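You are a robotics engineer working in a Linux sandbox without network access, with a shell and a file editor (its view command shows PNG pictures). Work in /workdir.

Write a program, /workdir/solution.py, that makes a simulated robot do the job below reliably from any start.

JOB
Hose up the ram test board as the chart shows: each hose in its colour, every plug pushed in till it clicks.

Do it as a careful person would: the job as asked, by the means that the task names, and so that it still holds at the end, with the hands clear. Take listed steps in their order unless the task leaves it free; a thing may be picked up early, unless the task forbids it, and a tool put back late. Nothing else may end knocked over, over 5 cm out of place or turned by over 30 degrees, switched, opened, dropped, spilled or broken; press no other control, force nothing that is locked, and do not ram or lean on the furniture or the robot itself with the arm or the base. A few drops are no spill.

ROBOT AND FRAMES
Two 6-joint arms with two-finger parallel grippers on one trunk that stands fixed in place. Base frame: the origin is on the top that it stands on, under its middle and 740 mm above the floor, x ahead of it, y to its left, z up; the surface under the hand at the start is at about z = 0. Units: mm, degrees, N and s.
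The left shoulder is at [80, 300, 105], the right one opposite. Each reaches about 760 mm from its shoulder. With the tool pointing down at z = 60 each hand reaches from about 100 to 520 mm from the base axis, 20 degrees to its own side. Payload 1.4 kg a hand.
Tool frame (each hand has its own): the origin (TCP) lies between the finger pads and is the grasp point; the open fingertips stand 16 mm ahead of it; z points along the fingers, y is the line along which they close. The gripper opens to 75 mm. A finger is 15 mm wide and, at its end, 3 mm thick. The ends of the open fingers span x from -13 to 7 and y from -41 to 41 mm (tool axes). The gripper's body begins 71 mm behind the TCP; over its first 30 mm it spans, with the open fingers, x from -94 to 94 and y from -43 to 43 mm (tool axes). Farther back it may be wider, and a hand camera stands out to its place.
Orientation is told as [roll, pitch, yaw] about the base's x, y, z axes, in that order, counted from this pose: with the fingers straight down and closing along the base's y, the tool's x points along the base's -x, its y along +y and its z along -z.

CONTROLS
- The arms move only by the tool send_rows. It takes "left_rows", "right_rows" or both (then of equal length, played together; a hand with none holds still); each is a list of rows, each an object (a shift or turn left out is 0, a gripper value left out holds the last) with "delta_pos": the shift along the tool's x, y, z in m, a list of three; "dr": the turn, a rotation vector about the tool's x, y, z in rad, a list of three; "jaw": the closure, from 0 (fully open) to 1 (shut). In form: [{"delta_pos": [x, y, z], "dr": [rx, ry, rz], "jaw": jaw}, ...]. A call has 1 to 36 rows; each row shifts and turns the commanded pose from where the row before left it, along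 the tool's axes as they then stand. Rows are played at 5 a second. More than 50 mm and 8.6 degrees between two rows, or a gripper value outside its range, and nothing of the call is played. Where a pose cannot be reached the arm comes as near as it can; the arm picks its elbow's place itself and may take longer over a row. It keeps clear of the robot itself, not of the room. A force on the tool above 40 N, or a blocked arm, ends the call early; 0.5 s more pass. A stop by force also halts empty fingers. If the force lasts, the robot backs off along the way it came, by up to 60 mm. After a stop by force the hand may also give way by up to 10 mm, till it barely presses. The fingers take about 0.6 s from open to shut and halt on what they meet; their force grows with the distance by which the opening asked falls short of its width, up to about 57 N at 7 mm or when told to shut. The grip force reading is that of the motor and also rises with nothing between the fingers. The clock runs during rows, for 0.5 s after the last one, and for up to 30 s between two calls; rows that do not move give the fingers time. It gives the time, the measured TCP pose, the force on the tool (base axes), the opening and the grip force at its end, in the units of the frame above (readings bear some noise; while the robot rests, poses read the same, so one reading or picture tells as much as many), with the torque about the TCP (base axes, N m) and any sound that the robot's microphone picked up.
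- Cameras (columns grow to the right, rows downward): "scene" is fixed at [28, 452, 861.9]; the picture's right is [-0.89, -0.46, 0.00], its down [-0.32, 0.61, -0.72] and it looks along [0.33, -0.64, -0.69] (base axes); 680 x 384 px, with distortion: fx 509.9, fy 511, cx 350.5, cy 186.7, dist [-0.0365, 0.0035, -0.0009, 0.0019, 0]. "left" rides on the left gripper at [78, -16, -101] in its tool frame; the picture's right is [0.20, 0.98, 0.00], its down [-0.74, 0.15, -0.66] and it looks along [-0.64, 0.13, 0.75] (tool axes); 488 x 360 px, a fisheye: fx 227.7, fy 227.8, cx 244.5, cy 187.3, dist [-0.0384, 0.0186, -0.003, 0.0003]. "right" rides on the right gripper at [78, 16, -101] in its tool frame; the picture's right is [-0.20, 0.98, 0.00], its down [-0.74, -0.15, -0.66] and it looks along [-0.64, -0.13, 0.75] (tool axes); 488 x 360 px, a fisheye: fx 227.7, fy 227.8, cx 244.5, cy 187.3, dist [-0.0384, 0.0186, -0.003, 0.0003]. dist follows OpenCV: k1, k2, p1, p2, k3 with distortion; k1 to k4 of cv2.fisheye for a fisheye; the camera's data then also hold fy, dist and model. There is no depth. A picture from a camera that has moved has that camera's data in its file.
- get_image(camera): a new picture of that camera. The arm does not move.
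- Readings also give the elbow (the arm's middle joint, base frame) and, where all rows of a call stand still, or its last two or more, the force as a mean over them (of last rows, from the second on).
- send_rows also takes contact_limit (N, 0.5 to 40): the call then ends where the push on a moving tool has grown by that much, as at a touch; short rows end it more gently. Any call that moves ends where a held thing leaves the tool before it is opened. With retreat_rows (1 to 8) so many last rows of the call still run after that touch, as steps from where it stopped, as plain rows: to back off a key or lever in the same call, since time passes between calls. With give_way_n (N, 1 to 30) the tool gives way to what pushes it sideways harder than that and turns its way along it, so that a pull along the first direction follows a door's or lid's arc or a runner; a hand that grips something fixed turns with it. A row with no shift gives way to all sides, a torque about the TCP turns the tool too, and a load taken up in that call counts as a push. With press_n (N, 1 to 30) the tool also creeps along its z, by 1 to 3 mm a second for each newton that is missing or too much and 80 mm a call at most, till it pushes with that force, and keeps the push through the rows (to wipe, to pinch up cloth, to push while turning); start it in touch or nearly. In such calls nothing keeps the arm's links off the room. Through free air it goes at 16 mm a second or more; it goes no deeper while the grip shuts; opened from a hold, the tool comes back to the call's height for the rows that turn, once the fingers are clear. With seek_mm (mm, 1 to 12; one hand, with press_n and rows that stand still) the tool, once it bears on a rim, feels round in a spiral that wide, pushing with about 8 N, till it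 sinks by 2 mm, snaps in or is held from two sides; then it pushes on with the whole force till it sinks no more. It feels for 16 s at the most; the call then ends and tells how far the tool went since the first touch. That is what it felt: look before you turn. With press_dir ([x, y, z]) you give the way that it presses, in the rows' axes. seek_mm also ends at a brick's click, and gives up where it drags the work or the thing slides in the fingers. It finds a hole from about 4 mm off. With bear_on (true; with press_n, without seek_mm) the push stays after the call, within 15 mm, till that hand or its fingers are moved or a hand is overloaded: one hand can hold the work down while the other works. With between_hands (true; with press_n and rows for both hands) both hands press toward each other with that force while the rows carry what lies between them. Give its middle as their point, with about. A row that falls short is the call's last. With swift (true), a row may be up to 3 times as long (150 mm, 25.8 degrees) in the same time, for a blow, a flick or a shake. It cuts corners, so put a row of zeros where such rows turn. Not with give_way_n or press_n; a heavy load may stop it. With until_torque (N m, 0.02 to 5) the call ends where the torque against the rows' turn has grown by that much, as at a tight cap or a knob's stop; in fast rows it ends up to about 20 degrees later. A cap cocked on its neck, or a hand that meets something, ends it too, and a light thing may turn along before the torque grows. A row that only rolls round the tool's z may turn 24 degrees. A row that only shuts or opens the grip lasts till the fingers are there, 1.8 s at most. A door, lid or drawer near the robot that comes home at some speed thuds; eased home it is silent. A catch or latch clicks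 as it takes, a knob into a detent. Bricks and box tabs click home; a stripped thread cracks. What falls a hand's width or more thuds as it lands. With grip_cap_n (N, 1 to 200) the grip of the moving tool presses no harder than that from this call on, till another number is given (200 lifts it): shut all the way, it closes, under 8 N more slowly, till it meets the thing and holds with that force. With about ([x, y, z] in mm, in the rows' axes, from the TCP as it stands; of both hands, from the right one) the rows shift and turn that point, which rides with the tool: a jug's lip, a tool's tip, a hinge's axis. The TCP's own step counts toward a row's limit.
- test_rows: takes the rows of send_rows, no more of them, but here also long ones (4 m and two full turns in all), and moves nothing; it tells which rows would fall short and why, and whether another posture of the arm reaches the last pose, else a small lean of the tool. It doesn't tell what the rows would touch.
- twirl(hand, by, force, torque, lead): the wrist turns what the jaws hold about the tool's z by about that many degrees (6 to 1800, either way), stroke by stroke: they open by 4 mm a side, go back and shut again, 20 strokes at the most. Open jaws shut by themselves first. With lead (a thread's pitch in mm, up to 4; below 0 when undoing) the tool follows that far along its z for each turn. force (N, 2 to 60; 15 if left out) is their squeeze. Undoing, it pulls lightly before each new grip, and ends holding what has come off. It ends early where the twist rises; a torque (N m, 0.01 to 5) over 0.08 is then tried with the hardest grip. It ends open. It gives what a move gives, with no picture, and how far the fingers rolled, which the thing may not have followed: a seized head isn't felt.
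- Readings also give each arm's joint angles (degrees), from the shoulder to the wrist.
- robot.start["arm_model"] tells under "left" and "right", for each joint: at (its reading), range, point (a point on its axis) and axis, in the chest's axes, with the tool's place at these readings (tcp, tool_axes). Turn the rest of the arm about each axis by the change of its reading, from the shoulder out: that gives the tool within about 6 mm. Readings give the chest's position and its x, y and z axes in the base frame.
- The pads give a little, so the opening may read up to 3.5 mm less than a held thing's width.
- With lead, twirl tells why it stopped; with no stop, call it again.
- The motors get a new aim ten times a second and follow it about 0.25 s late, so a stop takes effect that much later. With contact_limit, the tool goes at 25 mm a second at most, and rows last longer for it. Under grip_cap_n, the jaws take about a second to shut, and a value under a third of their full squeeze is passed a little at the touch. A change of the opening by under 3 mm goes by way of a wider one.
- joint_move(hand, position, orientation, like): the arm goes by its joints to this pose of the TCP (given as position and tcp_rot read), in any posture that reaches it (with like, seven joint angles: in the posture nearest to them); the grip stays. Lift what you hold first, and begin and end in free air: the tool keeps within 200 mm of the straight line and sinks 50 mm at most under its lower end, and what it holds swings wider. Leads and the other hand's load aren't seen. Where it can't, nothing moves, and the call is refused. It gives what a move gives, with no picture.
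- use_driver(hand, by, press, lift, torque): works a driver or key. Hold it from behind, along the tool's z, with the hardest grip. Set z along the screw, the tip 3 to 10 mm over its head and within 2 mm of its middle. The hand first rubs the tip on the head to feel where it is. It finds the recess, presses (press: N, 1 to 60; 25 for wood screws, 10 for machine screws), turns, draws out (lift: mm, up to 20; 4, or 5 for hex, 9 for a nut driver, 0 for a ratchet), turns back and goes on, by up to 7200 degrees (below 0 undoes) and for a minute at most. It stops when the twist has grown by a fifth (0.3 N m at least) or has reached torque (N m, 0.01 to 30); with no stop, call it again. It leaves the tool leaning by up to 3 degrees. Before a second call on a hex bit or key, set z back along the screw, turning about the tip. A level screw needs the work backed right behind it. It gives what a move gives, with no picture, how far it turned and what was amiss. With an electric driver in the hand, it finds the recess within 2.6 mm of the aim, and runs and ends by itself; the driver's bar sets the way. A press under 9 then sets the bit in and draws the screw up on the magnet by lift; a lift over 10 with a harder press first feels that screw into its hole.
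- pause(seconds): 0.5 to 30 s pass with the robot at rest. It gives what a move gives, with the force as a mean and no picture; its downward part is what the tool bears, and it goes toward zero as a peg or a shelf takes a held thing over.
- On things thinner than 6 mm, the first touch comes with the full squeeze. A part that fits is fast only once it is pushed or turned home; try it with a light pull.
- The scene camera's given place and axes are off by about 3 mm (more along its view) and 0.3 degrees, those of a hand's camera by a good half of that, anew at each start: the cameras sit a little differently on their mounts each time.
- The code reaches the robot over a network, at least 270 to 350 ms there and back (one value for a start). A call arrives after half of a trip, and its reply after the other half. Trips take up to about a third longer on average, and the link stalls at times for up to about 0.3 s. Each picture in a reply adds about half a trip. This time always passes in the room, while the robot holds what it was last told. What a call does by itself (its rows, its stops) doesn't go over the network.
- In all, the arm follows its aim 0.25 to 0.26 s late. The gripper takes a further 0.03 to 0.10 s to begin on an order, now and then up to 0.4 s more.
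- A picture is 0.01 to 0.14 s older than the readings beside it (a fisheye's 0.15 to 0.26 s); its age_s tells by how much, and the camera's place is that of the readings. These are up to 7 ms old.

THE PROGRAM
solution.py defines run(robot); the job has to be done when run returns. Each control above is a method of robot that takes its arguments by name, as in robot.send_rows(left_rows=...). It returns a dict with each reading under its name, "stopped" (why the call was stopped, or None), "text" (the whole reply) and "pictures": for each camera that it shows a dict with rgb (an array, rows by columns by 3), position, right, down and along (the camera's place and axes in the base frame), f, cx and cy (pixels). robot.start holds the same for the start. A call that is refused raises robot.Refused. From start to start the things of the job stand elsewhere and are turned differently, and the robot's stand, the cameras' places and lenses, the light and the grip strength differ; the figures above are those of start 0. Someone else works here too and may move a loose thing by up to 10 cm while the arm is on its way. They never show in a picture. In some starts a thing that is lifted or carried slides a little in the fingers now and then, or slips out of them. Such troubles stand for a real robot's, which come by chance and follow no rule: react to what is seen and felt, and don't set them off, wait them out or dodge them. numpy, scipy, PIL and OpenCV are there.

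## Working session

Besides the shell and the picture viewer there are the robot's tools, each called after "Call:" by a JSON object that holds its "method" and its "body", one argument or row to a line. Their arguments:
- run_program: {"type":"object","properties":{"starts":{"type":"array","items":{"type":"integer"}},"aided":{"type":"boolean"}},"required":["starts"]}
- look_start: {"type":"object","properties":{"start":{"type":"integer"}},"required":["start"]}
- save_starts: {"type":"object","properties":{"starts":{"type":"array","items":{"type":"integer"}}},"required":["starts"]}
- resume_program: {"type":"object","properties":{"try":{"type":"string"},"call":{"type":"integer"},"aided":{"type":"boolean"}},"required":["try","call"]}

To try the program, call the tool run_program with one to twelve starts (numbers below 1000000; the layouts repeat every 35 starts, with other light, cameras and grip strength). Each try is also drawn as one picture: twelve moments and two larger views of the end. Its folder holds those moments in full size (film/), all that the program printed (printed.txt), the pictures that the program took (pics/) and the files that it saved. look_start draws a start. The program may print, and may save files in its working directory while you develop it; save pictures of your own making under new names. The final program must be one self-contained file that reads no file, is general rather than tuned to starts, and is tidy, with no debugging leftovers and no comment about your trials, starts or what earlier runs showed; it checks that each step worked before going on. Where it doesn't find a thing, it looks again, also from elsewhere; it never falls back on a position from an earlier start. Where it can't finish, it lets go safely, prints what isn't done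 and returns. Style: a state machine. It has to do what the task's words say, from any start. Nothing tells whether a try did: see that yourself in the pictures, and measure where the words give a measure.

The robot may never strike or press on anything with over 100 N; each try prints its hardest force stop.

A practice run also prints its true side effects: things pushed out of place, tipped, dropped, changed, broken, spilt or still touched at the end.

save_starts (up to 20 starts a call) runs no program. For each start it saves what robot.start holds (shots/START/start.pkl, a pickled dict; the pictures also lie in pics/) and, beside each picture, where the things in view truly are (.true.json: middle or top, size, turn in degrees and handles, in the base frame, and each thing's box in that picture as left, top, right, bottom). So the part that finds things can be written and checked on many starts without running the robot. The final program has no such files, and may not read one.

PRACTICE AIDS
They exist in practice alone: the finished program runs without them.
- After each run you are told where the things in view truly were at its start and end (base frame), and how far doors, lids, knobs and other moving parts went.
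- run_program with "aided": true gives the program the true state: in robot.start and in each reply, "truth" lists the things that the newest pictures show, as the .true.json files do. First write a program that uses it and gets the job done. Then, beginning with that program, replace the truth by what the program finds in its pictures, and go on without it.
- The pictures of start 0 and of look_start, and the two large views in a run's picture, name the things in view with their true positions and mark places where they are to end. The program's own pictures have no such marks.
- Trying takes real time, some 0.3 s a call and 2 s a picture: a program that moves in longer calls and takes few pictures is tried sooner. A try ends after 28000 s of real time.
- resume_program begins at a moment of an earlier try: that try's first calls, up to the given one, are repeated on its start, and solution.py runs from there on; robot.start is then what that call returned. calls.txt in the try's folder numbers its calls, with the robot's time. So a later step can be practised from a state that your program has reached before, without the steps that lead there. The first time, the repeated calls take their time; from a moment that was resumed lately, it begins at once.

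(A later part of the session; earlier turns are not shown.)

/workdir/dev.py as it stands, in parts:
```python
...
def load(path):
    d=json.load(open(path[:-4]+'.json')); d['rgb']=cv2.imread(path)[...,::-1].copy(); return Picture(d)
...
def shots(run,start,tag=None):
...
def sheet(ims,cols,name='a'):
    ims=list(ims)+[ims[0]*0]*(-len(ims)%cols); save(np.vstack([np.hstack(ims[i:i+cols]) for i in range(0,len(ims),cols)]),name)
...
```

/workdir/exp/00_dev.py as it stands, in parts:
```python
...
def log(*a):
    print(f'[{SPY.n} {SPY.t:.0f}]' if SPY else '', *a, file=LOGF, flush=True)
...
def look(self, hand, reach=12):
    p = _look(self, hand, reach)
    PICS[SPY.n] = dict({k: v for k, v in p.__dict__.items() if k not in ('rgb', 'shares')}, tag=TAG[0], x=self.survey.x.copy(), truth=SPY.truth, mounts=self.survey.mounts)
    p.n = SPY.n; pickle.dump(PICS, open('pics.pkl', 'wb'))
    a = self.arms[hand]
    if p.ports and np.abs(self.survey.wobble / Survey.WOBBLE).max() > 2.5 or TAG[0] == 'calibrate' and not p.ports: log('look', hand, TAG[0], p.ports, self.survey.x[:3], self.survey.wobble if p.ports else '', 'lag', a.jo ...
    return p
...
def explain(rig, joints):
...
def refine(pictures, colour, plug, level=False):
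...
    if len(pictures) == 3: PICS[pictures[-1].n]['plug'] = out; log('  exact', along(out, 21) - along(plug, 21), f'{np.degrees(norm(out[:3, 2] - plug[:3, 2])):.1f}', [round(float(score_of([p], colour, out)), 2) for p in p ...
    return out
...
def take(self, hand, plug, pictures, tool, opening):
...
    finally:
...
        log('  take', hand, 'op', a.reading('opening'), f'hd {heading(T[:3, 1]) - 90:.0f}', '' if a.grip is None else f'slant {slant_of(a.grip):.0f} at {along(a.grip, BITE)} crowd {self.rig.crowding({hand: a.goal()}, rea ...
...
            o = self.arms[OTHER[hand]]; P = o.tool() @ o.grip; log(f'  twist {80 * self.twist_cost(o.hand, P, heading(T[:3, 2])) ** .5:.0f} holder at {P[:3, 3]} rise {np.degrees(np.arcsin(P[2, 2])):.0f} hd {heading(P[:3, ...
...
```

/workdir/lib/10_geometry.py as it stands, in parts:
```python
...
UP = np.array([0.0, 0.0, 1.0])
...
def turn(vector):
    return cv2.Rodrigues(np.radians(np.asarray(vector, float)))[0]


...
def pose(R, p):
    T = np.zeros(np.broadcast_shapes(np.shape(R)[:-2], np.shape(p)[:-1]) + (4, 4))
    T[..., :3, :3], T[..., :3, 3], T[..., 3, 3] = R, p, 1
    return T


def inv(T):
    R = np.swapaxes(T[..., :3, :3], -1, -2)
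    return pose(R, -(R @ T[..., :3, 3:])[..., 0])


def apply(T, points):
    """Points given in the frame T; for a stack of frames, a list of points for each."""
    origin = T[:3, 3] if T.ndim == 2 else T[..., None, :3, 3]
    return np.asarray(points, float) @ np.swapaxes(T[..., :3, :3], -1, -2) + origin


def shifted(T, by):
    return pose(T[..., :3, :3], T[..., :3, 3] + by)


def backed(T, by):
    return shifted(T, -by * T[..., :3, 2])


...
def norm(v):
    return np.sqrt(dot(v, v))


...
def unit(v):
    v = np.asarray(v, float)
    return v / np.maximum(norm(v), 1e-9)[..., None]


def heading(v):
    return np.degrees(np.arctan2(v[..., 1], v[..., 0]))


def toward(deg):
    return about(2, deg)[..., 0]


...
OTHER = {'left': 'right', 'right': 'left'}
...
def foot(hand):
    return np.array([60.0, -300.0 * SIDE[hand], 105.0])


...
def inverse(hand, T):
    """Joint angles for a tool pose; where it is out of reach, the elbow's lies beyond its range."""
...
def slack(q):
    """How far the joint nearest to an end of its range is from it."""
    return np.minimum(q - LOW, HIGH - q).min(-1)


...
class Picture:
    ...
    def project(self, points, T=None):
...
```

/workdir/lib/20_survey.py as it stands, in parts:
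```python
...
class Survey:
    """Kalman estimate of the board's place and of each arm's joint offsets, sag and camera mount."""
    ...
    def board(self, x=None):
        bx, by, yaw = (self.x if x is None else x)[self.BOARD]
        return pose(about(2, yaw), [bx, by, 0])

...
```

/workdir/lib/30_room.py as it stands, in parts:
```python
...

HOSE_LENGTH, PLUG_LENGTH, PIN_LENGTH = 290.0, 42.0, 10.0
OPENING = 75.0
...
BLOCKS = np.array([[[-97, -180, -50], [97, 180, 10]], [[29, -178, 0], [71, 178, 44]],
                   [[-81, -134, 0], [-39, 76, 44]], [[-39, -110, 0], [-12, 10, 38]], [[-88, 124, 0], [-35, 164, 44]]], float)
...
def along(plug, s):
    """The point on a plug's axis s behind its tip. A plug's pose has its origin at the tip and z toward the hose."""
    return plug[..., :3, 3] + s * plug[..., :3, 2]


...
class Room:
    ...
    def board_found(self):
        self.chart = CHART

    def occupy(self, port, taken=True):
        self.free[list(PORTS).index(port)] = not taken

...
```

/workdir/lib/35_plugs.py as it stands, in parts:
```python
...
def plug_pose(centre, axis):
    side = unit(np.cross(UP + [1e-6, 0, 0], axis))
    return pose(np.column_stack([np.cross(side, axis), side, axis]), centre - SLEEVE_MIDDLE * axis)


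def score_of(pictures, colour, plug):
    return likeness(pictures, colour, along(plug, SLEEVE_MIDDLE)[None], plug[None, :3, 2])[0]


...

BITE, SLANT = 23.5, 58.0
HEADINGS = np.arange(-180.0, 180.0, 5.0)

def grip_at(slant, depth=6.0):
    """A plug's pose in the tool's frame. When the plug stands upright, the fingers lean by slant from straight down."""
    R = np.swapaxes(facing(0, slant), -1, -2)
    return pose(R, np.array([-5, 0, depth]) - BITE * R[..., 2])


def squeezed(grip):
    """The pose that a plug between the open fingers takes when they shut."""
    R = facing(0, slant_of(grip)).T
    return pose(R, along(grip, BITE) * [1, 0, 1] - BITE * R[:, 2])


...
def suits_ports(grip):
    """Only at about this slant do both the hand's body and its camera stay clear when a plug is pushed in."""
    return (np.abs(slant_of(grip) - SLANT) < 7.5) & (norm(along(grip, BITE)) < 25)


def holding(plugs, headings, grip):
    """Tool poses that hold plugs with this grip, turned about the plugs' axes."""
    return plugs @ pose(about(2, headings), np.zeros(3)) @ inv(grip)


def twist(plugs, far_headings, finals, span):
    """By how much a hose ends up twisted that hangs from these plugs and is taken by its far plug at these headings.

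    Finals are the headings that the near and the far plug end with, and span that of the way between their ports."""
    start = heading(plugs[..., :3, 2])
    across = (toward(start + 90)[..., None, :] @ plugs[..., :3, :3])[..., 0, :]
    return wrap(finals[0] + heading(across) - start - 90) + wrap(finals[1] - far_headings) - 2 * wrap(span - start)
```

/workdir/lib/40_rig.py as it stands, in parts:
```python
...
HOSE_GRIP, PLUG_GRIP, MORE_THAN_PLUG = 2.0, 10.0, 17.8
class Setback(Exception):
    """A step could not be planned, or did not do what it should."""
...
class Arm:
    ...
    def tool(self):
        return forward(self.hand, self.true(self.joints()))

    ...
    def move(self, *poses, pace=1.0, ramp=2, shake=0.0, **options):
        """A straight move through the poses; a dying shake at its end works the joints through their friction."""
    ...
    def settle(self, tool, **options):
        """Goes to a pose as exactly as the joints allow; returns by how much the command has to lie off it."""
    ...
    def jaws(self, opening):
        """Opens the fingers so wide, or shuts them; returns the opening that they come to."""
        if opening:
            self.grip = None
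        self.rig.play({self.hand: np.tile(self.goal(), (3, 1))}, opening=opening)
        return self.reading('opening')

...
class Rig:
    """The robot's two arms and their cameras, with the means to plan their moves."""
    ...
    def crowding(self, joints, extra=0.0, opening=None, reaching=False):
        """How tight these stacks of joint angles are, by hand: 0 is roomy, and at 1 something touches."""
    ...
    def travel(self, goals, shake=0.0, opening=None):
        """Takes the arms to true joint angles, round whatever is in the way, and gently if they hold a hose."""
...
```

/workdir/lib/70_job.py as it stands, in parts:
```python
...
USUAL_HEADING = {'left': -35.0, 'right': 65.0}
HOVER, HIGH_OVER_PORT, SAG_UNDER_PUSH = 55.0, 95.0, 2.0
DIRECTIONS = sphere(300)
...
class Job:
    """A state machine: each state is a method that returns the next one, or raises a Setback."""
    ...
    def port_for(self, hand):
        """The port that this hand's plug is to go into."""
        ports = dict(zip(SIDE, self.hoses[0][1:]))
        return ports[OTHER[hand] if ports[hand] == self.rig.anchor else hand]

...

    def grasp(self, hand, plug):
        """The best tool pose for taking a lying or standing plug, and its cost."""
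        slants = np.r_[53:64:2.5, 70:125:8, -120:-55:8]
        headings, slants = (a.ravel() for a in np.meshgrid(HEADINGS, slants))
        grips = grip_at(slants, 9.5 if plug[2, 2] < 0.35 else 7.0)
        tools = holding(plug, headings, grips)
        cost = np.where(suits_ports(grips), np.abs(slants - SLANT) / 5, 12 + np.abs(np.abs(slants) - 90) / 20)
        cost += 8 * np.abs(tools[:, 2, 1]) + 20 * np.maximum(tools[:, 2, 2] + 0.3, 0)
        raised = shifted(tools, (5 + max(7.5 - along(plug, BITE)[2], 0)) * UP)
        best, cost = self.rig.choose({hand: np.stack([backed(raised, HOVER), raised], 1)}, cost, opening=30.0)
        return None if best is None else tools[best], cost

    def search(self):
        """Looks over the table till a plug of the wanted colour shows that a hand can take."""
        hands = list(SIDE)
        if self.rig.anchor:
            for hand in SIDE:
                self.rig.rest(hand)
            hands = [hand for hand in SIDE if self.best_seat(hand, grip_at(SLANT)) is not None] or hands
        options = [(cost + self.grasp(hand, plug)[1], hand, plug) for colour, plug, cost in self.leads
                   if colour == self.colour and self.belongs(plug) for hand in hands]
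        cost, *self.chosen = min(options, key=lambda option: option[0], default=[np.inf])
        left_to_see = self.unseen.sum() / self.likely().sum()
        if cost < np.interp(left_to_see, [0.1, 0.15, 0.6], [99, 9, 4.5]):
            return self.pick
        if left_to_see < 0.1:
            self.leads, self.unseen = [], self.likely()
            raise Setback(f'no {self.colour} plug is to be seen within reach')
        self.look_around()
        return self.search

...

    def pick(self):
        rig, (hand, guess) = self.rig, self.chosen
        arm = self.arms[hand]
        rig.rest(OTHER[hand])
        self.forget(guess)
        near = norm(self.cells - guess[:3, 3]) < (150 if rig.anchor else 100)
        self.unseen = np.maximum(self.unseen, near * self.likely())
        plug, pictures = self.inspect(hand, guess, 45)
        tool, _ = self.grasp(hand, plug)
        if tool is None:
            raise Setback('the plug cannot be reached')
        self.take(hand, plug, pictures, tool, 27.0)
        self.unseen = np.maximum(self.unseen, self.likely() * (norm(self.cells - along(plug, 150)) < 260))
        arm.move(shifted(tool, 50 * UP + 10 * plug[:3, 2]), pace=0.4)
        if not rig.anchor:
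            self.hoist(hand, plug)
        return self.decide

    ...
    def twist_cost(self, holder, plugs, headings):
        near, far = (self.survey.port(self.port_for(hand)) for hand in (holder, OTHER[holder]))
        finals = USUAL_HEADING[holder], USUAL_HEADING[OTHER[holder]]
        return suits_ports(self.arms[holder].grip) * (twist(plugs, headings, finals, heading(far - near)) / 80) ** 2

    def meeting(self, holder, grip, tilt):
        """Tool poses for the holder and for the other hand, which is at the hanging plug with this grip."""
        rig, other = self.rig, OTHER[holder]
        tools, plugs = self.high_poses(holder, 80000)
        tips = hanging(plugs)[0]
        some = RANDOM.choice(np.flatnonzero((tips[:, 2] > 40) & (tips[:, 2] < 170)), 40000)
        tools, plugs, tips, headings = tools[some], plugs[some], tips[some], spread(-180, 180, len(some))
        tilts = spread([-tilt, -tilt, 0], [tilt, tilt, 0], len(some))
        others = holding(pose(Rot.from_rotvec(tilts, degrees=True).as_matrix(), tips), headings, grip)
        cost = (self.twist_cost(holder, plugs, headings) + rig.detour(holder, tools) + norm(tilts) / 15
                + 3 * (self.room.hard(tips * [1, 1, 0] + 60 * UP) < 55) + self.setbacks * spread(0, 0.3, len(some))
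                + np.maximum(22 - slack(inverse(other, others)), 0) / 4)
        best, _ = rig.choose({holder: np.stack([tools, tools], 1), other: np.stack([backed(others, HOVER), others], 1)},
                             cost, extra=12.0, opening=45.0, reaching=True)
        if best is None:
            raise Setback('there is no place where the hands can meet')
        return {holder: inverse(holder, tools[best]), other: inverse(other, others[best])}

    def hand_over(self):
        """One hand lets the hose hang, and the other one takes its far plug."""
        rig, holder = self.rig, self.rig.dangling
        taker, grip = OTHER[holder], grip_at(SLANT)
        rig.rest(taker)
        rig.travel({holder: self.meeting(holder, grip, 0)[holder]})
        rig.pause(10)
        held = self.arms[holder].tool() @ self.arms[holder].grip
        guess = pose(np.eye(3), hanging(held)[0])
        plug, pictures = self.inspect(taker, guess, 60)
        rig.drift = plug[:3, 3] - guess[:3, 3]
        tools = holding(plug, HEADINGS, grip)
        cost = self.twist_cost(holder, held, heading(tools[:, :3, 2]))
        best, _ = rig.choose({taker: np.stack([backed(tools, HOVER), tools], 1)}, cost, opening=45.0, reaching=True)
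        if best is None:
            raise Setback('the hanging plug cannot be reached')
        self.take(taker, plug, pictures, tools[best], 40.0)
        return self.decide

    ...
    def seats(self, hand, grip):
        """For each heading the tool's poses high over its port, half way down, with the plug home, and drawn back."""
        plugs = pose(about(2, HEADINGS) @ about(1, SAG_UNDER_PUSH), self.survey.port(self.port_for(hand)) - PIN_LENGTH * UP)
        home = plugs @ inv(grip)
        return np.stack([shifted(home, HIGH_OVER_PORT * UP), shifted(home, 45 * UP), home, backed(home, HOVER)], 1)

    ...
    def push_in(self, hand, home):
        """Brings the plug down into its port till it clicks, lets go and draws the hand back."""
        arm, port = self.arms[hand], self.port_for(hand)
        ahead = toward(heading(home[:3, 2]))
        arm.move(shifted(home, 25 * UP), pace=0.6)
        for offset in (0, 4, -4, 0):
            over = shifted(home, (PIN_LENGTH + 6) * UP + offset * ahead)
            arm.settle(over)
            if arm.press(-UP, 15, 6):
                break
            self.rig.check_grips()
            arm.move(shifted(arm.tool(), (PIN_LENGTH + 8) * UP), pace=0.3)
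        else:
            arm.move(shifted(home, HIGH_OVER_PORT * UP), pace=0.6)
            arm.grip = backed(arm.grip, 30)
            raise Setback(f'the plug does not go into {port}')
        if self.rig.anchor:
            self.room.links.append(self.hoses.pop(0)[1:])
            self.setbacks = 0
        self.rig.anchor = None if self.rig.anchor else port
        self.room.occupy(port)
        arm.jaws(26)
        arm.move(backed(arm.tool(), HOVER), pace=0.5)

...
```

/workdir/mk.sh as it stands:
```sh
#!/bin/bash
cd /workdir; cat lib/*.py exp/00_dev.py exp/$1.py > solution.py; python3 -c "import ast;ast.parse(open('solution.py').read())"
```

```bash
s=s.replace("    if TAG[0] in ('cal', 'find') or p.ports: log(","    if p.ports and np.abs(self.survey.wobble / Survey.WOBBLE).max() > 2.5 or TAG[0] == 'calibrate' and not p.ports: log(")
s+='''
JOB = None
def traced(name):
    f = getattr(Job, name)
    def g(self, *a, **k):
        TAG[0] = name; t = time.process_time()
        if name != 'search': log('STATE', name, self.hoses[0] if self.hoses else '', self.holders(), self.rig.anchor or '')
        try: return f(self, *a, **k)
        except (Setback, SPY.Refused) as e: log('  SETBACK', name, str(e)[:150], 'line', [fr.lineno for fr in traceback.extract_tb(e.__traceback__)][1:], [fr.name for fr in traceback.extract_tb(e.__traceback__)][2:]); raise
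    g.__name__ = name; setattr(Job, name, g)
for _n in 'find_board calibrate search pick hand_over let_go plug_first plug_second lay_down finish'.split(): traced(_n)
def near_truth(plug):
    c = along(plug, 21); ps = plugs()
    if not ps: return ''
    t = min(ps, key=lambda t: norm(c - t['centre'])); return f"truth {t['name'][:5]} {np.array(t['centre']) - c} tilt {t['tilt']} yaw {t['yaw']}"
_inspect = Job.inspect
def inspect(self, hand, guess, radius):
    log('  inspect', hand, along(guess, 21), f'hd {heading(guess[:3, 2]):.0f}')
    plug, pictures = _inspect(self, hand, guess, radius)
    log('  found', along(plug, 21), 'off', along(plug, 21) - along(guess, 21), f'hd {heading(plug[:3, 2]):.0f} tilt {np.degrees(np.arccos(plug[2, 2])):.0f} scores', [round(float(score_of([p], self.colour, plug)), 2) for p in pictures], near_truth(plug))
    for p in pictures: PICS[p.n]['plug'] = plug
    return plug, pictures
Job.inspect = inspect
_refine = refine
def refine(pictures, colour, plug, level=False):
    out = _refine(pictures, colour, plug, level)
    if len(pictures) == 3: PICS[pictures[-1].n]['plug'] = out; log('  exact', along(out, 21) - along(plug, 21), f'{np.degrees(norm(out[:3, 2] - plug[:3, 2])):.1f}', [round(float(score_of([p], colour, out)), 2) for p in pictures])
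    return out
_take = Job.take
def take(self, hand, plug, pictures, tool, opening):
    try: _take(self, hand, plug, pictures, tool, opening)
    finally:
        a = self.arms[hand]; T = a.tool()
        log('  take', hand, 'op', a.reading('opening'), f'hd {heading(T[:3, 1]) - 90:.0f}', '' if a.grip is None else f'slant {slant_of(a.grip):.0f} at {along(a.grip, BITE)} crowd {self.rig.crowding({hand: a.goal()}, reaching=True):.2f}')
        if a.grip is not None and len(self.holders()) == 2:
            o = self.arms[OTHER[hand]]; P = o.tool() @ o.grip; log(f'  twist {80 * self.twist_cost(o.hand, P, heading(T[:3, 2])) ** .5:.0f} holder at {P[:3, 3]} rise {np.degrees(np.arcsin(P[2, 2])):.0f} hd {heading(P[:3, 2]):.0f}')
Job.take = take
_press = Arm.press
def press(self, direction, force, radius):
    T0 = self.tool(); port = JOB.survey.port(JOB.port_for(self.hand)); P0 = T0 @ self.grip; crowd = self.rig.crowding({self.hand: self.goal()})
    ok = _press(self, direction, force, radius); P = self.tool() @ self.grip; hd = heading(T0[:3, 2])
    log('  press', self.hand, JOB.port_for(self.hand), 'SNAP' if ok else 'no', f'hd {hd:.0f} crowd {crowd:.2f} from', (P0[:3, 3] - port) @ about(2, hd), 'to', (P[:3, 3] - port) @ about(2, hd), 'turned', rotvec(T0[:3, :3].T @ self.tool()[:3, :3]), 'op', self.reading('opening'))
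    return ok
Arm.press = press
'''
s=s.replace("and 'stop' not in k}","and 'stop' not in k and 'first touch' not in k and r[k] != 'snap'}")
s=s.replace("if new or r.get('stopped'):","if new or r.get('stopped') and 'seek_mm' not in kw:")
open('/workdir/exp/00_dev.py','w').write(s)
E
cat > mock_extra.py <<'E'
# oracle world for the kinematic mock
W={'loose':[], 'free':None}
for t in {tuple(t['centre']):t for t in Mock().start['truth'] if t['name'].endswith('air hose')}.values():
    c=np.array(t['corners'],float); i,j=np.unravel_index(norm(c[:,None]-c).argmax(),(4,4)); ax=unit((c[j]-c[i])*[1,1,0])
    if not any(h[0]==t['name'].split()[0] and norm(h[1][0][:3,3]+h[1][1][:3,3]-c[i]-c[j])<25 for h in W['loose']):
        W['loose'].append((t['name'].split()[0],[plug_pose(c[i]*[1,1,0]+7.5*UP-11*ax,ax),plug_pose(c[j]*[1,1,0]+7.5*UP+11*ax,-ax)]))
def world(colour):
    J=G['JOB']; out=[p for c,ps in W['loose'] if c==colour for p in ps]
    if J.rig.dangling: a=J.arms[J.rig.dangling]; out.append(pose(np.eye(3),hanging(a.tool()@a.grip)[0]+[8,-10,5]))
    if W['free'] is not None and colour==J.colour: out.append(W['free'])
    return out
def find_plugs(pictures,colour,points,axes,count,level=False):
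    return [(0.9,p) for p in world(colour) if len(points) and norm((points-along(p,31))[:,:2 if len(pictures)==1 else 3]).min()<6]
G['find_plugs']=find_plugs; G['_refine']=lambda pictures,colour,plug,level=False: plug; G['score_of']=lambda *a: 0.9; G['clutter']=lambda *a: 0
_t=G['_take']
def _take(self,hand,plug,*a):
    _t(self,hand,plug,*a); W['loose']=[h for h in W['loose'] if min(norm(p[:3,3]-plug[:3,3]) for p in h[1])>1]; W['free']=None
G['_take']=_take
_ld=Job.lay_down
def lay_down(self):
    r=_ld(self); W['free']=self.leads[-1][1]; return r
Job.lay_down=lay_down
G['shares']=lambda rgb:None; G['pickle']=type('P',(),{'dump':staticmethod(lambda *a:None)}); G['PATIENCE']=5
if len(W['loose'])!=5: print('hoses known',[h[0] for h in W['loose']])
E
./mk.sh e5; time python3 mock.py 3; cat /tmp/mock_start3/log.txt | cut -c1-200
```

```text
plug_first: the port cannot be reached
plug_first: the port cannot be reached
plug_first: the port cannot be reached
plug_first: the port cannot be reached
plug_first: the port cannot be reached
Not done: the black hose from OUT to P
Not done: the orange hose from B1 to NOSE1
Not done: the blue hose from A1 to TAIL1
Not done: the blue hose from A2 to TAIL2
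Not done: the orange hose from B2 to NOSE2
mock ok 3 299
[0 0] STATE find_board ('black', 'OUT', 'P') [] 
[4 16] STATE calibrate ('black', 'OUT', 'P') [] 
[21 64] STATE calibrate ('black', 'OUT', 'P') [] 
[54 151] STATE pick ('black', 'OUT', 'P') [] 
[54 151]   inspect left [291.1 260.8   7.5] hd 6
[58 160]   found [291.1 260.8   7.5] off [0. 0. 0.] hd 6 tilt 90 scores [0.9, 0.9] truth black [ 0.9 -0.8 -0.5] tilt 92 yaw -84.0
[60 167]   exact [0. 0. 0.] 0.0 [0.9, 0.9, 0.9]
[63 175]   take left op 14.9 hd 6 slant 94 at [-5.   0.   9.5] crowd 0.74
[65 183] STATE hand_over ('black', 'OUT', 'P') ['left'] 
[67 197]   inspect right [399.3 272.8 123.5] hd 0
[71 210]   found [407.3 262.8 128.5] off [  8. -10.   5.] hd 0 tilt 0 scores [0.9, 0.9] truth black [-115.3   -2.8 -121.5] tilt 92 yaw -84.0
[73 214]   exact [0. 0. 0.] 0.0 [0.9, 0.9, 0.9]
[76 224]   take right op 14.9 hd 35 slant 58 at [-5.  0.  6.] crowd 0.43
[76 224]   twist 0 holder at [324.5 384.8 327.1] rise 51 hd -56
[76 224] STATE let_go ('black', 'OUT', 'P') ['left', 'right'] 
[80 239] STATE hand_over ('black', 'OUT', 'P') ['right'] 
[83 259]   inspect left [ 459.5 -228.8  100.1] hd 0
[87 269]   found [ 467.5 -238.8  105.1] off [  8. -10.   5.] hd 0 tilt 0 scores [0.9, 0.9] truth blue  [-58.5 -37.2 -97.1] tilt 91 yaw -103.0
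[89 273]   exact [0. 0. 0.] 0.0 [0.9, 0.9, 0.9]
[92 283]   take left op 14.9 hd -35 slant 58 at [-5.  0.  6.] crowd 0.28
[92 283]   twist 1 holder at [ 389.4 -341.1  289.1] rise 62 hd 58
[92 283] STATE plug_first ('black', 'OUT', 'P') ['left', 'right'] 
[92 283]   SETBACK plug_first the port cannot be reached line [1320] []
[92 283] STATE plug_first ('black', 'OUT', 'P') ['left', 'right'] 
[92 283]   SETBACK plug_first the port cannot be reached line [1320] []
[92 283] STATE plug_first ('black', 'OUT', 'P') ['left', 'right'] 
[92 283]   SETBACK plug_first the port cannot be reached line [1320] []
[92 283] STATE plug_first ('black', 'OUT', 'P') ['left', 'right'] 
[92 283]   SETBACK plug_first the port cannot be reached line [1320] []
[92 283] STATE plug_first ('black', 'OUT', 'P') ['left', 'right'] 
[92 283]   SETBACK plug_first the port cannot be reached line [1320] []
[92 283] STATE finish ('black', 'OUT', 'P') ['left', 'right'] 
[98 299] END left 5 real 64 cpu 65
real	1m6.410s
user	1m4.238s
sys	0m1.038s
```

```bash
cd /workdir; cat > q6.py <<'E'
from dev import *
for x,y in((291,261),(250,200),(200,200),(160,244),(330,260)):
  for sl in(53,58,63):
    plug=plug_pose(np.array([x+10,y,7.5]),toward(6)); T=holding(plug,np.array([0.,180]),grip_at(sl,9.5)); T=T[T[:,2,2].argmin()]
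    print(x,y,sl,inverse('left',T).round(),inverse('left',backed(T,55)).round())
E
python3 q6.py; grep -n "def run" -A12 exp/e1.py | cut -c1-220
```

```text
291 261 53 [ 4. 41. 91. 84. 84.  8.] [ 3. 44. 75. 98. 85.  7.]
291 261 58 [ 4. 36. 96. 80. 85.  9.] [ 3. 38. 81. 93. 85.  8.]
291 261 63 [  5.  32. 100.  75.  85.   9.] [ 4. 33. 86. 88. 86.  9.]
250 200 53 [ 15.  35. 102.  79.  78.  17.] [13. 37. 88. 91. 79. 15.]
250 200 58 [ 15.  30. 105.  75.  79.  18.] [14. 31. 92. 87. 80. 17.]
250 200 63 [ 16.  26. 109.  71.  80.  20.] [15. 26. 96. 83. 81. 19.]
200 200 53 [ 17.  26. 116.  73.  76.  19.] [ 15.  27. 103.  85.  78.  17.]
200 200 58 [ 18.  21. 119.  69.  78.  21.] [ 16.  21. 107.  82.  79.  19.]
200 200 63 [ 19.  17. 122.  66.  79.  23.] [ 17.  16. 110.  79.  80.  21.]
160 244 53 [ 10.  18. 129.  69.  80.  13.] [  8.  18. 116.  82.  82.  11.]
160 244 58 [ 11.  13. 131.  67.  81.  14.] [  9.  12. 119.  80.  82.  13.]
160 244 63 [ 12.   7. 134.  65.  82.  16.] [ 10.   6. 122.  78.  83.  14.]
330 260 53 [ 4. 49. 76. 91. 84.  8.] [  3.  55.  56. 106.  85.   7.]
330 260 58 [ 4. 44. 82. 86. 85.  8.] [  3.  48.  64. 100.  85.   8.]
330 260 63 [ 4. 39. 87. 80. 85.  9.] [ 4. 42. 71. 94. 86.  9.]
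2:def run(robot):
3-    robot = Spy(robot); rig = Rig(robot); L, R = rig.arms['left'], rig.arms['right']; S = rig.survey
4-    R.jump(pose(facing(0, 30), [300, -380, 170])); L.jump(pose(facing(0, 30), [300, 330, 170]))
5-    S.x[:2] = rough_board(rig.look('scene'))
6-    calibrate(rig, 'left', [(0, 0, 10, 230), (30, -40, 25, 220), (60, 50, 15, 200), (0, 0, 40, 230), (100, 20, -10, 190)])
7-    def rep(tag): log(tag, rig.state['t'], 'tool', L.tool()[:3, 3], 'dq', L.joints() - L.aim, 'F', L.reading('force'), L.reading('opening'))
8-    robot.truth = robot.start['truth']
9-    t = plugs(robot, 'black'); log(brief(t)); c = np.array(t[0]['centre']); yaw = t[0]['yaw'] + 90
10-    theta = 58
11-    G = pose(facing(yaw, theta - 90), c + [2, 0, 10])
12-    L.jump(pose(facing(yaw, 0), c + [0, 0, 100])); L.move(shifted(G, [0, 0, 25]), opening=30, shake=1); rep('pre')
13-    L.move(G, step=8, shake=0.6); rep('down')
14-    L.jaws(0); rep('shut')
```

```bash
cd /workdir; cat > ed.py <<'E'
def sub(path, old, new, count=1):
    path='/workdir/'+path; s=open(path).read(); assert old in s, (path, old); open(path,'w').write(s.replace(old,new,count))
def swap(path, start, end, new):
    path='/workdir/'+path; s=open(path).read(); a=s.index(start); b=s.index(end,a) if end else len(s); open(path,'w').write(s[:a]+new+s[b:])
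E
python3 - <<'E'
from ed import *
sub('lib/35_plugs.py','''def twist(''','''def approaches(plug, headings, slants, depth, upright=0.0):
    """Tool poses on the way to a plug: hovering, close to it, and round it. Upright eases the slant farther off."""
    ease = np.clip(90 * np.sign(slants) - slants, -upright, upright)
    return np.stack([backed(holding(plug, headings, grip_at(slants + ease, depth)), HOVER),
                     holding(plug, headings, grip_at(slants + ease / 4, depth) @ pose(np.eye(3), np.multiply.outer(
                         np.sign(slants), [20, 0, 0]))),
                     holding(plug, headings, grip_at(slants, depth))], -3)


def twist(''')
sub('lib/35_plugs.py','BITE, SLANT = 23.5, 58.0','BITE, SLANT, HOVER = 23.5, 58.0, 55.0')
J='lib/70_job.py'
sub(J,'HOVER, HIGH_OVER_PORT, SAG_UNDER_PUSH = 55.0, 95.0, 2.0','HIGH_OVER_PORT, SAG_UNDER_PUSH = 95.0, 2.0')
swap(J,'    def grasp(self','    def search(','''    def grasp(self, hand, plug):
        """The best approach to a lying or standing plug, and its cost."""
        headings, slants = (a.ravel() for a in np.meshgrid(HEADINGS, np.r_[53:64:2.5, 70:125:8, -120:-55:8]))
        steps = approaches(plug, headings, slants, *((9.5, 18.0) if plug[2, 2] < 0.35 else (7.0, 0.0)))
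        cost = np.where(suits_ports(grip_at(slants)), np.abs(slants - SLANT) / 5, 12 + np.abs(np.abs(slants) - 90) / 20)
        cost += 8 * np.abs(steps[:, 2, 2, 1]) + 20 * np.maximum(steps[:, 2, 2, 2] + 0.3, 0)
        raised = shifted(steps, np.outer([0, 0, 3], UP) + max(7.5 - along(plug, BITE)[2], 0) * UP)
        best, cost = self.rig.choose({hand: raised}, cost, limit=0.8, opening=30.0)
        return None if best is None else steps[best], cost

''')
swap(J,'    def take(self','    def pick(','''    def take(self, hand, plug, pictures, steps, opening):
        """Goes over a plug, makes sure that it is still there, and shuts the fingers on it."""
        rig, arm = self.rig, self.arms[hand]
        rig.travel({hand: inverse(hand, steps[0])}, shake=0.7, opening=45.0)
        pictures = [*pictures, rig.look(hand)]
        exact = refine(pictures, self.colour, plug)
        if score_of(pictures[-1:], self.colour, exact) < 0.5:
            raise Setback(f'the {self.colour} plug has moved')
        R = turn(np.degrees(np.cross(plug[:3, 2], exact[:3, 2])))
        hover, close, there = pose(R, along(exact, BITE) - R @ along(plug, BITE)) @ steps
        bias = arm.settle(close, opening=opening)
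        arm.move(shifted(there, bias), pace=0.15, shake=0.3)
        grip = squeezed(inv(arm.tool()) @ exact)
        if not PLUG_GRIP < arm.jaws(0) < MORE_THAN_PLUG:
            arm.jaws(opening)
            arm.move(close, hover, pace=0.5)
            raise Setback('the fingers did not shut on the plug alone')
        arm.grip = grip

''')
sub(J,'''        tool, _ = self.grasp(hand, plug)
        if tool is None:
            raise Setback('the plug cannot be reached')
        self.take(hand, plug, pictures, tool, 27.0)''','''        steps, _ = self.grasp(hand, plug)
        if steps is None:
            raise Setback('the plug cannot be reached')
        self.take(hand, plug, pictures, steps, 27.0)''')
sub(J,"arm.move(shifted(tool, 50 * UP + 10 * plug[:3, 2]), pace=0.4)","arm.move(*steps[1::-1], pace=0.4)")
swap(J,"        tools = holding(plug, HEADINGS, grip)","        if best is None:\n            raise Setback('the hanging","""        steps = approaches(plug, HEADINGS, SLANT, 6.0)
        cost = self.twist_cost(holder, held, heading(steps[:, 2, :3, 2]))
        best, _ = rig.choose({taker: steps}, cost, opening=45.0, reaching=True)
""")
sub(J,"pictures, tools[best], 40.0)","pictures, steps[best], 40.0)")
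sub(J,"""        taker, grip = OTHER[holder], grip_at(SLANT)
""","""        taker = OTHER[holder]
""")
sub(J,"self.meeting(holder, grip, 0)","self.meeting(holder, grip_at(SLANT), 0)")
s=open('exp/00_dev.py').read()
s+='''
_choose = Rig.choose
def choose(self, poses, cost, limit=0.7, **options):
    out = _choose(self, poses, cost, limit, **options)
    import sys; who = sys._getframe(1).f_code.co_name
    if out[0] is None and who in ('plug_first', 'meeting', 'hand_over', 'hoist', 'view', 'rest') + WATCH:
        J = {h: inverse(h, T.reshape(len(cost), -1, 4, 4)) for h, T in poses.items()}; sl = np.min([slack(q).min(1) for q in J.values()], 0); ok = np.flatnonzero(sl > 10 - 8 * limit)[:1500]
        if not len(ok): log('  NO CHOICE', who, 'best slack', sl.max().round(1), {h: q[sl.argmax()][slack(q[sl.argmax()]).argmin()] for h, q in J.items()}); return out
        t = self.crowding({h: q[ok] for h, q in J.items()}, **options); i = t.max(1).argmin()
        log('  NO CHOICE', who, len(ok), t[i].round(2).tolist(), explain(self, {h: q[ok[i], t[i].argmax()] for h, q in J.items()}))
    return out
Rig.choose = choose; WATCH = ()
'''
open('exp/00_dev.py','w').write(s)
E
python3 - <<'E'
from dev import *
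for sl in (58.,-90.):
    S=approaches(pose(np.eye(3),[0,0,0]),0.,sl,6.); print(S[:,:3,3])
E
./mk.sh e5; time python3 mock.py 3 >/dev/null; cat /tmp/mock_start3/log.txt | cut -c1-260 | head -18
```

```text
[[-54.38   0.    51.58]
 [-27.74   0.    22.44]
 [ -7.74   0.    22.44]]
[[61.   0.  28.5]
 [26.   0.  28.5]
 [ 6.   0.  28.5]]
[0 0] STATE find_board ('black', 'OUT', 'P') [] 
[4 16] STATE calibrate ('black', 'OUT', 'P') [] 
[21 64] STATE calibrate ('black', 'OUT', 'P') [] 
[44 133] STATE pick ('black', 'OUT', 'P') [] 
[44 133]   inspect left [291.1 260.8   7.5] hd 6
[48 141]   found [291.1 260.8   7.5] off [0. 0. 0.] hd 6 tilt 90 scores [0.9, 0.9] truth black [ 0.9 -0.8 -0.5] tilt 92 yaw -84.0
[50 146]   exact [0. 0. 0.] 0.0 [0.9, 0.9, 0.9]
[53 156]   take left op 14.9 hd 6 slant 60 at [-5.   0.   9.5] crowd 0.95
[55 165] STATE hand_over ('black', 'OUT', 'P') ['left'] 
[58 184]   inspect right [406.  288.1  98.2] hd 0
[62 197]   found [414.  278.1 103.2] off [  8. -10.   5.] hd 0 tilt 0 scores [0.9, 0.9] truth blue  [ 49.   94.9 -95.2] tilt 91 yaw -67.0
[64 201]   exact [0. 0. 0.] 0.0 [0.9, 0.9, 0.9]
[67 211]   take right op 14.9 hd 40 slant 58 at [-5.  0.  6.] crowd 0.43
[67 211]   twist 1 holder at [361.2 415.5 306.5] rise 48 hd -71
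[67 211] STATE plug_first ('black', 'OUT', 'P') ['left', 'right'] 
[67 211]   NO CHOICE plug_first 1500 [0.47, 0.0, 0.9, 0.0] left [ 41. -35. 139.  20. 117.  17.] tcp [319. 163. 158.] slack 36; hard 0@0 right [ 50.  13. 122. -10.  73. -12.] tcp [328.  78.  56.] slack 53; crowd 0.90
[67 211]   SETBACK plug_first the port cannot be reached line [1326] []
[67 211] STATE plug_first ('black', 'OUT', 'P') ['left', 'right'] 
real	1m11.416s
user	1m6.508s
sys	0m3.981s
```

```bash
cd /workdir; python3 - <<'E'
from ed import *
sub('lib/35_plugs.py','BITE, SLANT, HOVER = 23.5','BITE, SLANT, HOVER = 26.0')
sub('lib/35_plugs.py','def grip_at(slant, depth=6.0)','def grip_at(slant, depth=7.0)')
sub('lib/30_room.py','HOSE_LENGTH, PLUG_LENGTH, PIN_LENGTH = 290.0, 42.0, 10.0','HOSE_LENGTH, PLUG_LENGTH, PIN_LENGTH = 290.0, 42.0, 8.0')
J='lib/70_job.py'
sub(J,'SLANT, 6.0)','SLANT, 7.0)')
sub(J,'(PIN_LENGTH + 6)','(PIN_LENGTH + 8)'); sub(J,'shifted(arm.tool(), (PIN_LENGTH + 8) * UP)','shifted(arm.tool(), (PIN_LENGTH + 10) * UP)')
sub(J,"""                + np.maximum(22 - slack(inverse(other, others)), 0) / 4)""","""                + np.maximum(22 - slack(inverse(other, others)), 0) / 4 + (norm(tips - foot(other)) / 300) ** 2)""")
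E
./mk.sh e5; time python3 mock.py 3 >/dev/null; cat /tmp/mock_start3/log.txt | grep -v -E "exact|found|inspect" | cut -c1-230
```

```text
[0 0] STATE find_board ('black', 'OUT', 'P') [] 
[4 16] STATE calibrate ('black', 'OUT', 'P') [] 
[21 64] STATE calibrate ('black', 'OUT', 'P') [] 
[44 133] STATE pick ('black', 'OUT', 'P') [] 
[53 156]   take left op 14.9 hd 6 slant 60 at [-5.   0.   9.5] crowd 0.95
[55 165] STATE hand_over ('black', 'OUT', 'P') ['left'] 
[68 214]   take right op 14.9 hd 20 slant 58 at [-5.  0.  7.] crowd 0.36
[68 214]   twist 1 holder at [294.4  -5.2 336.2] rise 59 hd -122
[68 214] STATE plug_first ('black', 'OUT', 'P') ['left', 'right'] 
[72 225]   press right P SNAP hd 65 crowd 0.00 from [-0.  0.  8.] to [-0.  0.  8.] turned [0. 0. 0.] op 14.9
[74 229] STATE plug_second ('black', 'OUT', 'P') ['left'] P
[79 243]   press left OUT SNAP hd -45 crowd 0.00 from [-0. -0.  8.] to [-0. -0.  8.] turned [0. 0. 0.] op 14.9
[81 247] STATE pick ('orange', 'B1', 'NOSE1') [] 
[91 277]   take right op 14.9 hd -7 slant 61 at [-5.   0.   9.5] crowd 0.95
[93 287] STATE hand_over ('orange', 'B1', 'NOSE1') ['right'] 
[104 334]   take left op 14.9 hd -95 slant 58 at [-5.  0.  7.] crowd 0.28
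[104 334]   twist 20 holder at [296.7 145.9 264.2] rise 64 hd -160
[104 334] STATE plug_first ('orange', 'B1', 'NOSE1') ['left', 'right'] 
[104 334]   NO CHOICE plug_first 1500 [0.0, 0.84, 1.22, 0.44] arm 5@29 left [ 55. -12. 126.  10. 109.  12.] tcp [316.  11. 154.] slack 49; hard -2@43 arm 5@48 right [ 42.  35.  90.   1.  62. -19.] tcp [437. 128.  62.] slack 60; cr
[104 334]   SETBACK plug_first the port cannot be reached line [1326] []
[104 334] STATE plug_first ('orange', 'B1', 'NOSE1') ['left', 'right'] 
[104 334]   NO CHOICE plug_first 1500 [0.14, 0.31, 1.22, 0.0] left [ 43. -18. 125.  19.  66. -16.] tcp [277.  17. 175.] slack 50; hard -2@43 right [ 42.  35.  90.   1.  62. -19.] tcp [437. 128.  62.] slack 60; crowd 1.22
[104 334]   SETBACK plug_first the port cannot be reached line [1326] []
[104 334] STATE plug_first ('orange', 'B1', 'NOSE1') ['left', 'right'] 
[104 334]   NO CHOICE plug_first 1500 [0.46, 0.22, 1.22, 0.17] soft 13@30 left [ 31. -13. 116.  28.  54. -27.] tcp [325.  50. 192.] slack 52; hard -2@43 right [ 42.  35.  90.   1.  62. -19.] tcp [437. 128.  62.] slack 60; crowd 1.
[104 334]   SETBACK plug_first the port cannot be reached line [1326] []
[104 334] STATE plug_first ('orange', 'B1', 'NOSE1') ['left', 'right'] 
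[104 334]   NO CHOICE plug_first 1500 [0.47, 0.8, 1.22, 0.16] arm 12@14 soft 4@30 left [ 40. -14. 126.  11.  74. -11.] tcp [324.  23. 158.] slack 49; hard -2@43 arm 12@47 right [ 42.  35.  90.   1.  62. -19.] tcp [437. 128.  62.] 
[104 334]   SETBACK plug_first the port cannot be reached line [1326] []
[104 334] STATE plug_first ('orange', 'B1', 'NOSE1') ['left', 'right'] 
[104 334]   NO CHOICE plug_first 1500 [0.18, 0.52, 1.22, 0.05] soft 8@30 left [ 31.  -7. 114.  35.  42. -43.] tcp [300.  35. 170.] slack 40; hard -2@43 right [ 42.  35.  90.   1.  62. -19.] tcp [437. 128.  62.] slack 60; crowd 1.2
[104 334]   SETBACK plug_first the port cannot be reached line [1326] []
[104 334] STATE finish ('orange', 'B1', 'NOSE1') ['left', 'right'] 
[108 341] NO ROUTE from arm 1@36 left [ 32. -34. 156.  21.  41. -46.] tcp [182. 100.  57.] slack 19; crowd 1.37 
   to left [-41. -32. 126.  43.  90.   0.] tcp [257. 471. 167.] slack 45; crowd 0.00
[108 341]    edge 0 33 28391 36 arm -4@14 left [ 19. -35. 158.  19.  42. -41.] tcp [223. 133.  57.] slack 17; crowd 1.63
[108 341]    edge 33 1 89 55 left [ -5. -38. 159.  17.  46. -31.] tcp [281. 221.  60.] slack 16; crowd 0.38
[108 341]   SETBACK finish there is no free way for the arm line [1378, 922, 903, 1427, 898] ['rest', 'travel', 'route', 'route']
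[108 341] END left 4 real 65 cpu 66
real	1m6.147s
user	1m2.655s
sys	0m4.008s
```

```bash
cd /workdir; cat > q7.py <<'E'
from dev import *
P=shots(10,4,'cal')+shots(10,7,'cal'); ims=[]
def low(p):
    S=Survey(p.mounts); S.x=p.x; d=p.T[:3,3]-S.board()[:3,3]; return norm(d)+400*unit(d)[2]
for p in sorted(P,key=low)[:4]:
    S=Survey(p.mounts); S.x=p.x; im=cv2.resize(p.rgb[:230],None,fx=1.6,fy=1.6,interpolation=cv2.INTER_CUBIC); im=np.clip(im*1.5,0,255).astype(np.uint8)
    for b in BLOCKS[1:]:
        c=[[b[i,0],b[j,1],b[1,2]] for i,j in((0,0),(0,1),(1,1),(1,0),(0,0))]; pts=np.concatenate([np.linspace(u,v,12) for u,v in zip(c,c[1:])])
        cv2.polylines(im,[((p.project(apply(S.board(),pts))+.5)*1.6*16).astype(np.int32)],False,(0,255,0),1,cv2.LINE_AA,4)
    ims.append(im)
sheet(ims,2)
E
python3 q7.py
```

```text
(no output)
```

View /workdir/view/a.png

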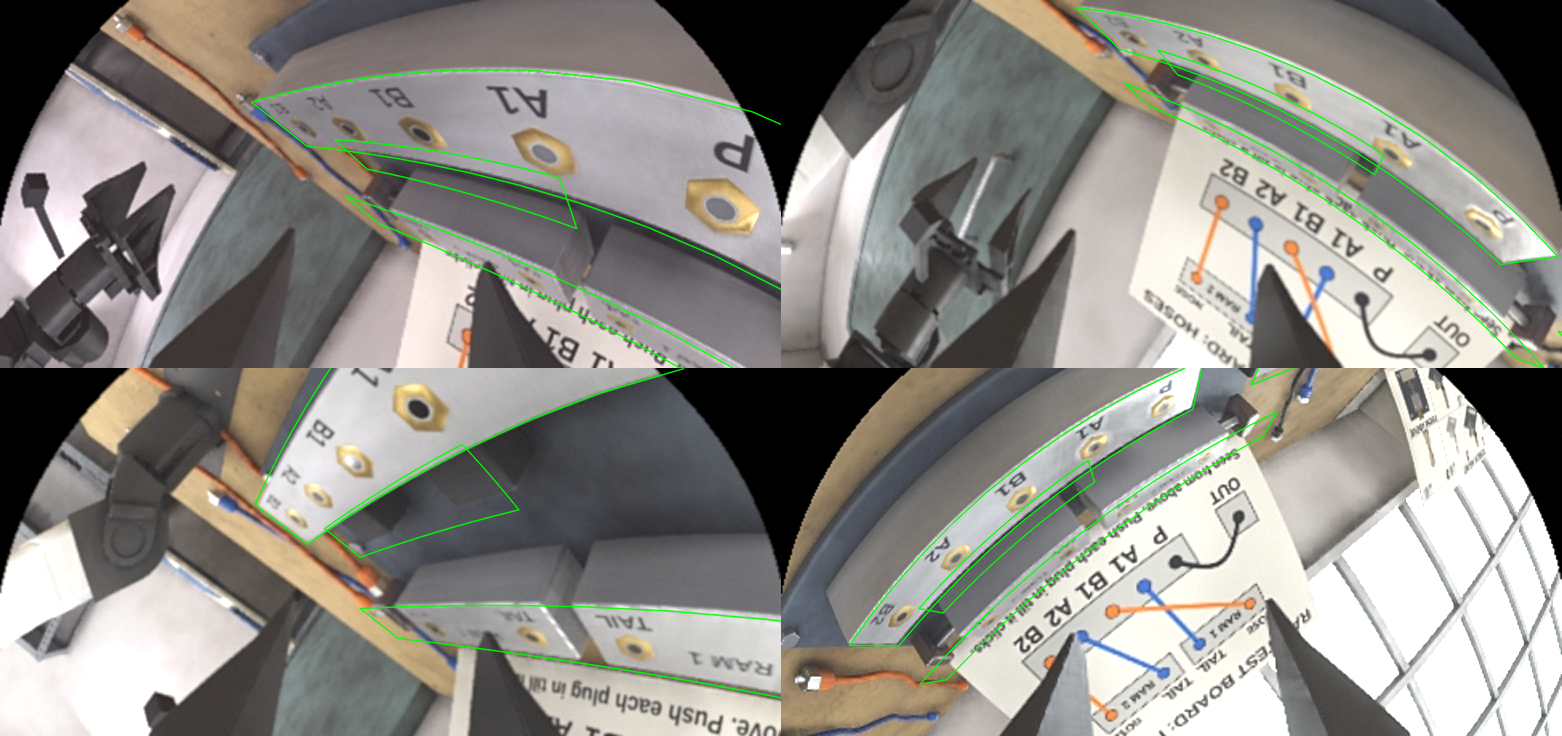

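```bash
cd /workdir; cat > q8.py <<'E'
from dev import *
class R0: start=pickle.load(open('shots/3/start.pkl','rb'))
for b in [(385,30),(385,-270),(385,-215),(338,-122),(230,-120),(242,-22)]:
    J=Job(R0); rig=J.rig; J.survey.x[3:]=0; J.survey.x[:2]=b; J.room.board_found(); print('board',b)
    for h,a in J.arms.items(): a.doubt=0; a.aim=np.array([-70.,-30,125,45,90,0])
    while J.hoses:
        line=''
        for h in ('right','left'):
            line+=f' | {J.port_for(h):5s}'
            for sl in (47,51,55,59,63):
                q=inverse(h,J.seats(h,grip_at(float(sl)))); t=rig.crowding({h:q},opening=20.).max(1); i=np.argmin(t+np.abs(HEADINGS-USUAL_HEADING[h])/2000)
                line+=f' {sl}:{min(t[i],9.9):.1f}@{HEADINGS[i]:4.0f}'
        print(line)
        for p in J.hoses[0][1:]: J.room.occupy(p)
        J.room.links.append(J.hoses.pop(0)[1:])
E
python3 q8.py
```

```text
board (385, 30)
 | P     47:0.0@  65 51:0.0@  65 55:0.0@  65 59:0.0@  65 63:0.0@  65 | OUT   47:0.0@ -45 51:0.0@ -45 55:0.0@ -45 59:0.0@ -45 63:0.0@ -45
 | NOSE1 47:0.0@  65 51:0.0@  65 55:0.3@  75 59:1.0@  75 63:1.3@  80 | B1    47:0.0@ -35 51:0.0@ -35 55:0.0@ -35 59:0.0@ -35 63:0.0@ -35
 | TAIL1 47:0.0@ 100 51:0.1@  80 55:0.3@  75 59:0.8@ 110 63:0.9@ 110 | A1    47:0.5@ -15 51:0.4@ -10 55:0.3@  -5 59:0.2@  -5 63:0.1@  -5
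 | TAIL2 47:0.0@  65 51:0.0@  65 55:0.0@  65 59:0.0@  70 63:0.0@  70 | A2    47:0.0@  15 51:0.0@   5 55:0.0@   0 59:0.0@  -5 63:0.0@ -10
 | NOSE2 47:0.0@  65 51:0.0@  65 55:0.0@  65 59:0.0@  65 63:0.0@  65 | B2    47:0.2@   5 51:0.1@  10 55:0.0@  10 59:0.0@   5 63:0.0@   0
board (385, -270)
 | P     47:0.0@  65 51:0.0@  65 55:0.0@  65 59:0.0@  65 63:0.0@  65 | OUT   47:0.0@ -35 51:0.0@ -35 55:0.0@ -35 59:0.0@ -35 63:0.0@ -35
 | NOSE1 47:0.0@  65 51:0.0@  65 55:0.0@ -50 59:0.0@ -50 63:0.0@ -50 | B1    47:2.0@ -35 51:2.0@ -35 55:2.0@ -35 59:0.3@ -50 63:0.0@ -40
 | TAIL1 47:0.3@  80 51:0.1@  80 55:0.3@  75 59:1.0@  75 63:0.9@ -55 | A1    47:2.0@ -35 51:0.9@ -70 55:0.9@ -70 59:0.6@ -25 63:0.4@ -20
 | TAIL2 47:0.0@  65 51:0.0@  65 55:0.0@  65 59:0.0@  70 63:0.0@  70 | A2    47:2.0@   5 51:2.0@  10 55:2.0@ -55 59:2.0@ -45 63:2.0@ -35
 | NOSE2 47:0.0@  60 51:0.0@  60 55:0.0@  60 59:0.0@  60 63:0.0@  55 | B2    47:2.0@   5 51:2.1@  -5 55:2.0@   0 59:2.0@   5 63:2.0@ -70
board (385, -215)
 | P     47:0.0@  65 51:0.0@  65 55:0.0@  65 59:0.0@  65 63:0.0@  65 | OUT   47:0.0@ -35 51:0.0@ -35 55:0.0@ -35 59:0.0@ -35 63:0.0@ -35
 | NOSE1 47:0.0@  65 51:0.0@  65 55:0.3@  75 59:0.3@ -45 63:0.3@ -45 | B1    47:0.3@ -55 51:0.0@ -40 55:0.0@ -35 59:0.0@ -35 63:0.0@ -35
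 | TAIL1 47:0.2@  85 51:0.1@  80 55:0.3@  75 59:1.0@  75 63:0.9@ -55 | A1    47:0.7@ -25 51:0.5@ -20 55:0.4@ -10 59:0.2@ -10 63:0.1@  -5
 | TAIL2 47:0.0@  65 51:0.0@  65 55:0.0@  65 59:0.0@  70 63:0.0@  70 | A2    47:2.0@ -35 51:2.0@ -35 55:0.9@ -70 59:0.9@ -75 63:1.0@ -30
 | NOSE2 47:0.0@  65 51:0.0@  65 55:0.0@  65 59:0.0@  65 63:0.0@  65 | B2    47:2.0@  10 51:2.0@ -60 55:2.0@ -45 59:2.0@ -35 63:1.2@ -75
board (338, -122)
 | P     47:0.0@  65 51:0.0@  65 55:0.0@  65 59:0.0@  65 63:0.0@  65 | OUT   47:0.0@ -35 51:0.0@ -35 55:0.0@ -35 59:0.0@ -35 63:0.0@ -35
 | NOSE1 47:0.0@  65 51:0.0@  65 55:0.3@  75 59:0.8@ -25 63:0.9@ -25 | B1    47:0.0@ -35 51:0.0@ -35 55:0.0@ -35 59:0.0@ -35 63:0.0@ -35
 | TAIL1 47:0.0@ 100 51:0.1@  80 55:0.3@  75 59:1.0@  75 63:1.3@  80 | A1    47:0.5@ -15 51:0.4@ -10 55:0.3@  -5 59:0.2@  -5 63:0.1@  -5
 | TAIL2 47:0.0@  65 51:0.0@  65 55:0.0@  65 59:0.0@  70 63:0.0@  70 | A2    47:0.2@ -15 51:0.1@ -10 55:0.2@ -15 59:0.2@ -20 63:0.3@ -20
 | NOSE2 47:0.0@  65 51:0.0@  65 55:0.0@  65 59:0.0@  65 63:0.0@  65 | B2    47:0.8@ -35 51:0.4@ -25 55:0.3@ -20 59:0.5@ -20 63:0.6@ -25
board (230, -120)
 | P     47:0.0@  40 51:0.0@  40 55:0.0@  40 59:0.0@  40 63:0.0@  40 | OUT   47:0.0@ -35 51:0.0@ -35 55:0.0@ -35 59:0.0@ -35 63:0.0@ -35
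 | NOSE1 47:0.0@  65 51:0.0@  65 55:0.3@  75 59:0.8@ 110 63:0.9@ 110 | B1    47:0.0@-130 51:0.2@-125 55:0.5@-120 59:0.5@-120 63:0.6@-120
 | TAIL1 47:0.0@ 100 51:0.0@ 110 55:0.3@  75 59:1.0@ 110 63:1.3@  80 | A1    47:0.9@ -65 51:0.9@ -70 55:0.9@ -70 59:1.0@ -75 63:1.2@ -75
 | TAIL2 47:0.0@  65 51:0.0@  65 55:0.0@  65 59:0.0@  70 63:0.0@  70 | A2    47:0.8@ -50 51:0.8@ -75 55:0.9@ -70 59:0.9@ -75 63:1.2@ -75
 | NOSE2 47:0.0@  65 51:0.0@  65 55:0.0@  65 59:0.0@  65 63:0.0@  65 | B2    47:0.8@ -65 51:0.8@ -70 55:0.8@ -75 59:0.9@ -75 63:1.2@ -75
board (242, -22)
 | P     47:0.0@  65 51:0.0@  65 55:0.0@  65 59:0.0@  65 63:0.0@  65 | OUT   47:0.0@ -25 51:0.0@ -20 55:0.0@ -25 59:0.0@ -15 63:0.0@ -15
 | NOSE1 47:0.0@  65 51:0.0@  65 55:0.0@ 115 59:0.1@ 115 63:0.8@ 115 | B1    47:0.0@ -45 51:0.1@ -50 55:0.2@ -50 59:0.3@ -50 63:0.2@ -45
 | TAIL1 47:0.0@ 100 51:0.0@ 110 55:0.3@  75 59:0.8@ 110 63:0.9@ 110 | A1    47:0.9@ -65 51:0.9@ -35 55:0.9@ -70 59:1.0@ -75 63:1.2@ -75
 | TAIL2 47:0.0@  65 51:0.0@  65 55:0.0@  65 59:0.0@  70 63:0.0@  70 | A2    47:0.8@ -50 51:0.8@ -75 55:0.9@ -70 59:0.9@ -75 63:1.2@ -75
 | NOSE2 47:0.0@  65 51:0.0@  65 55:0.0@  65 59:0.0@  65 63:0.0@  65 | B2    47:0.8@ -65 51:0.8@ -70 55:0.8@ -75 59:0.9@ -75 63:1.2@ -75
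```

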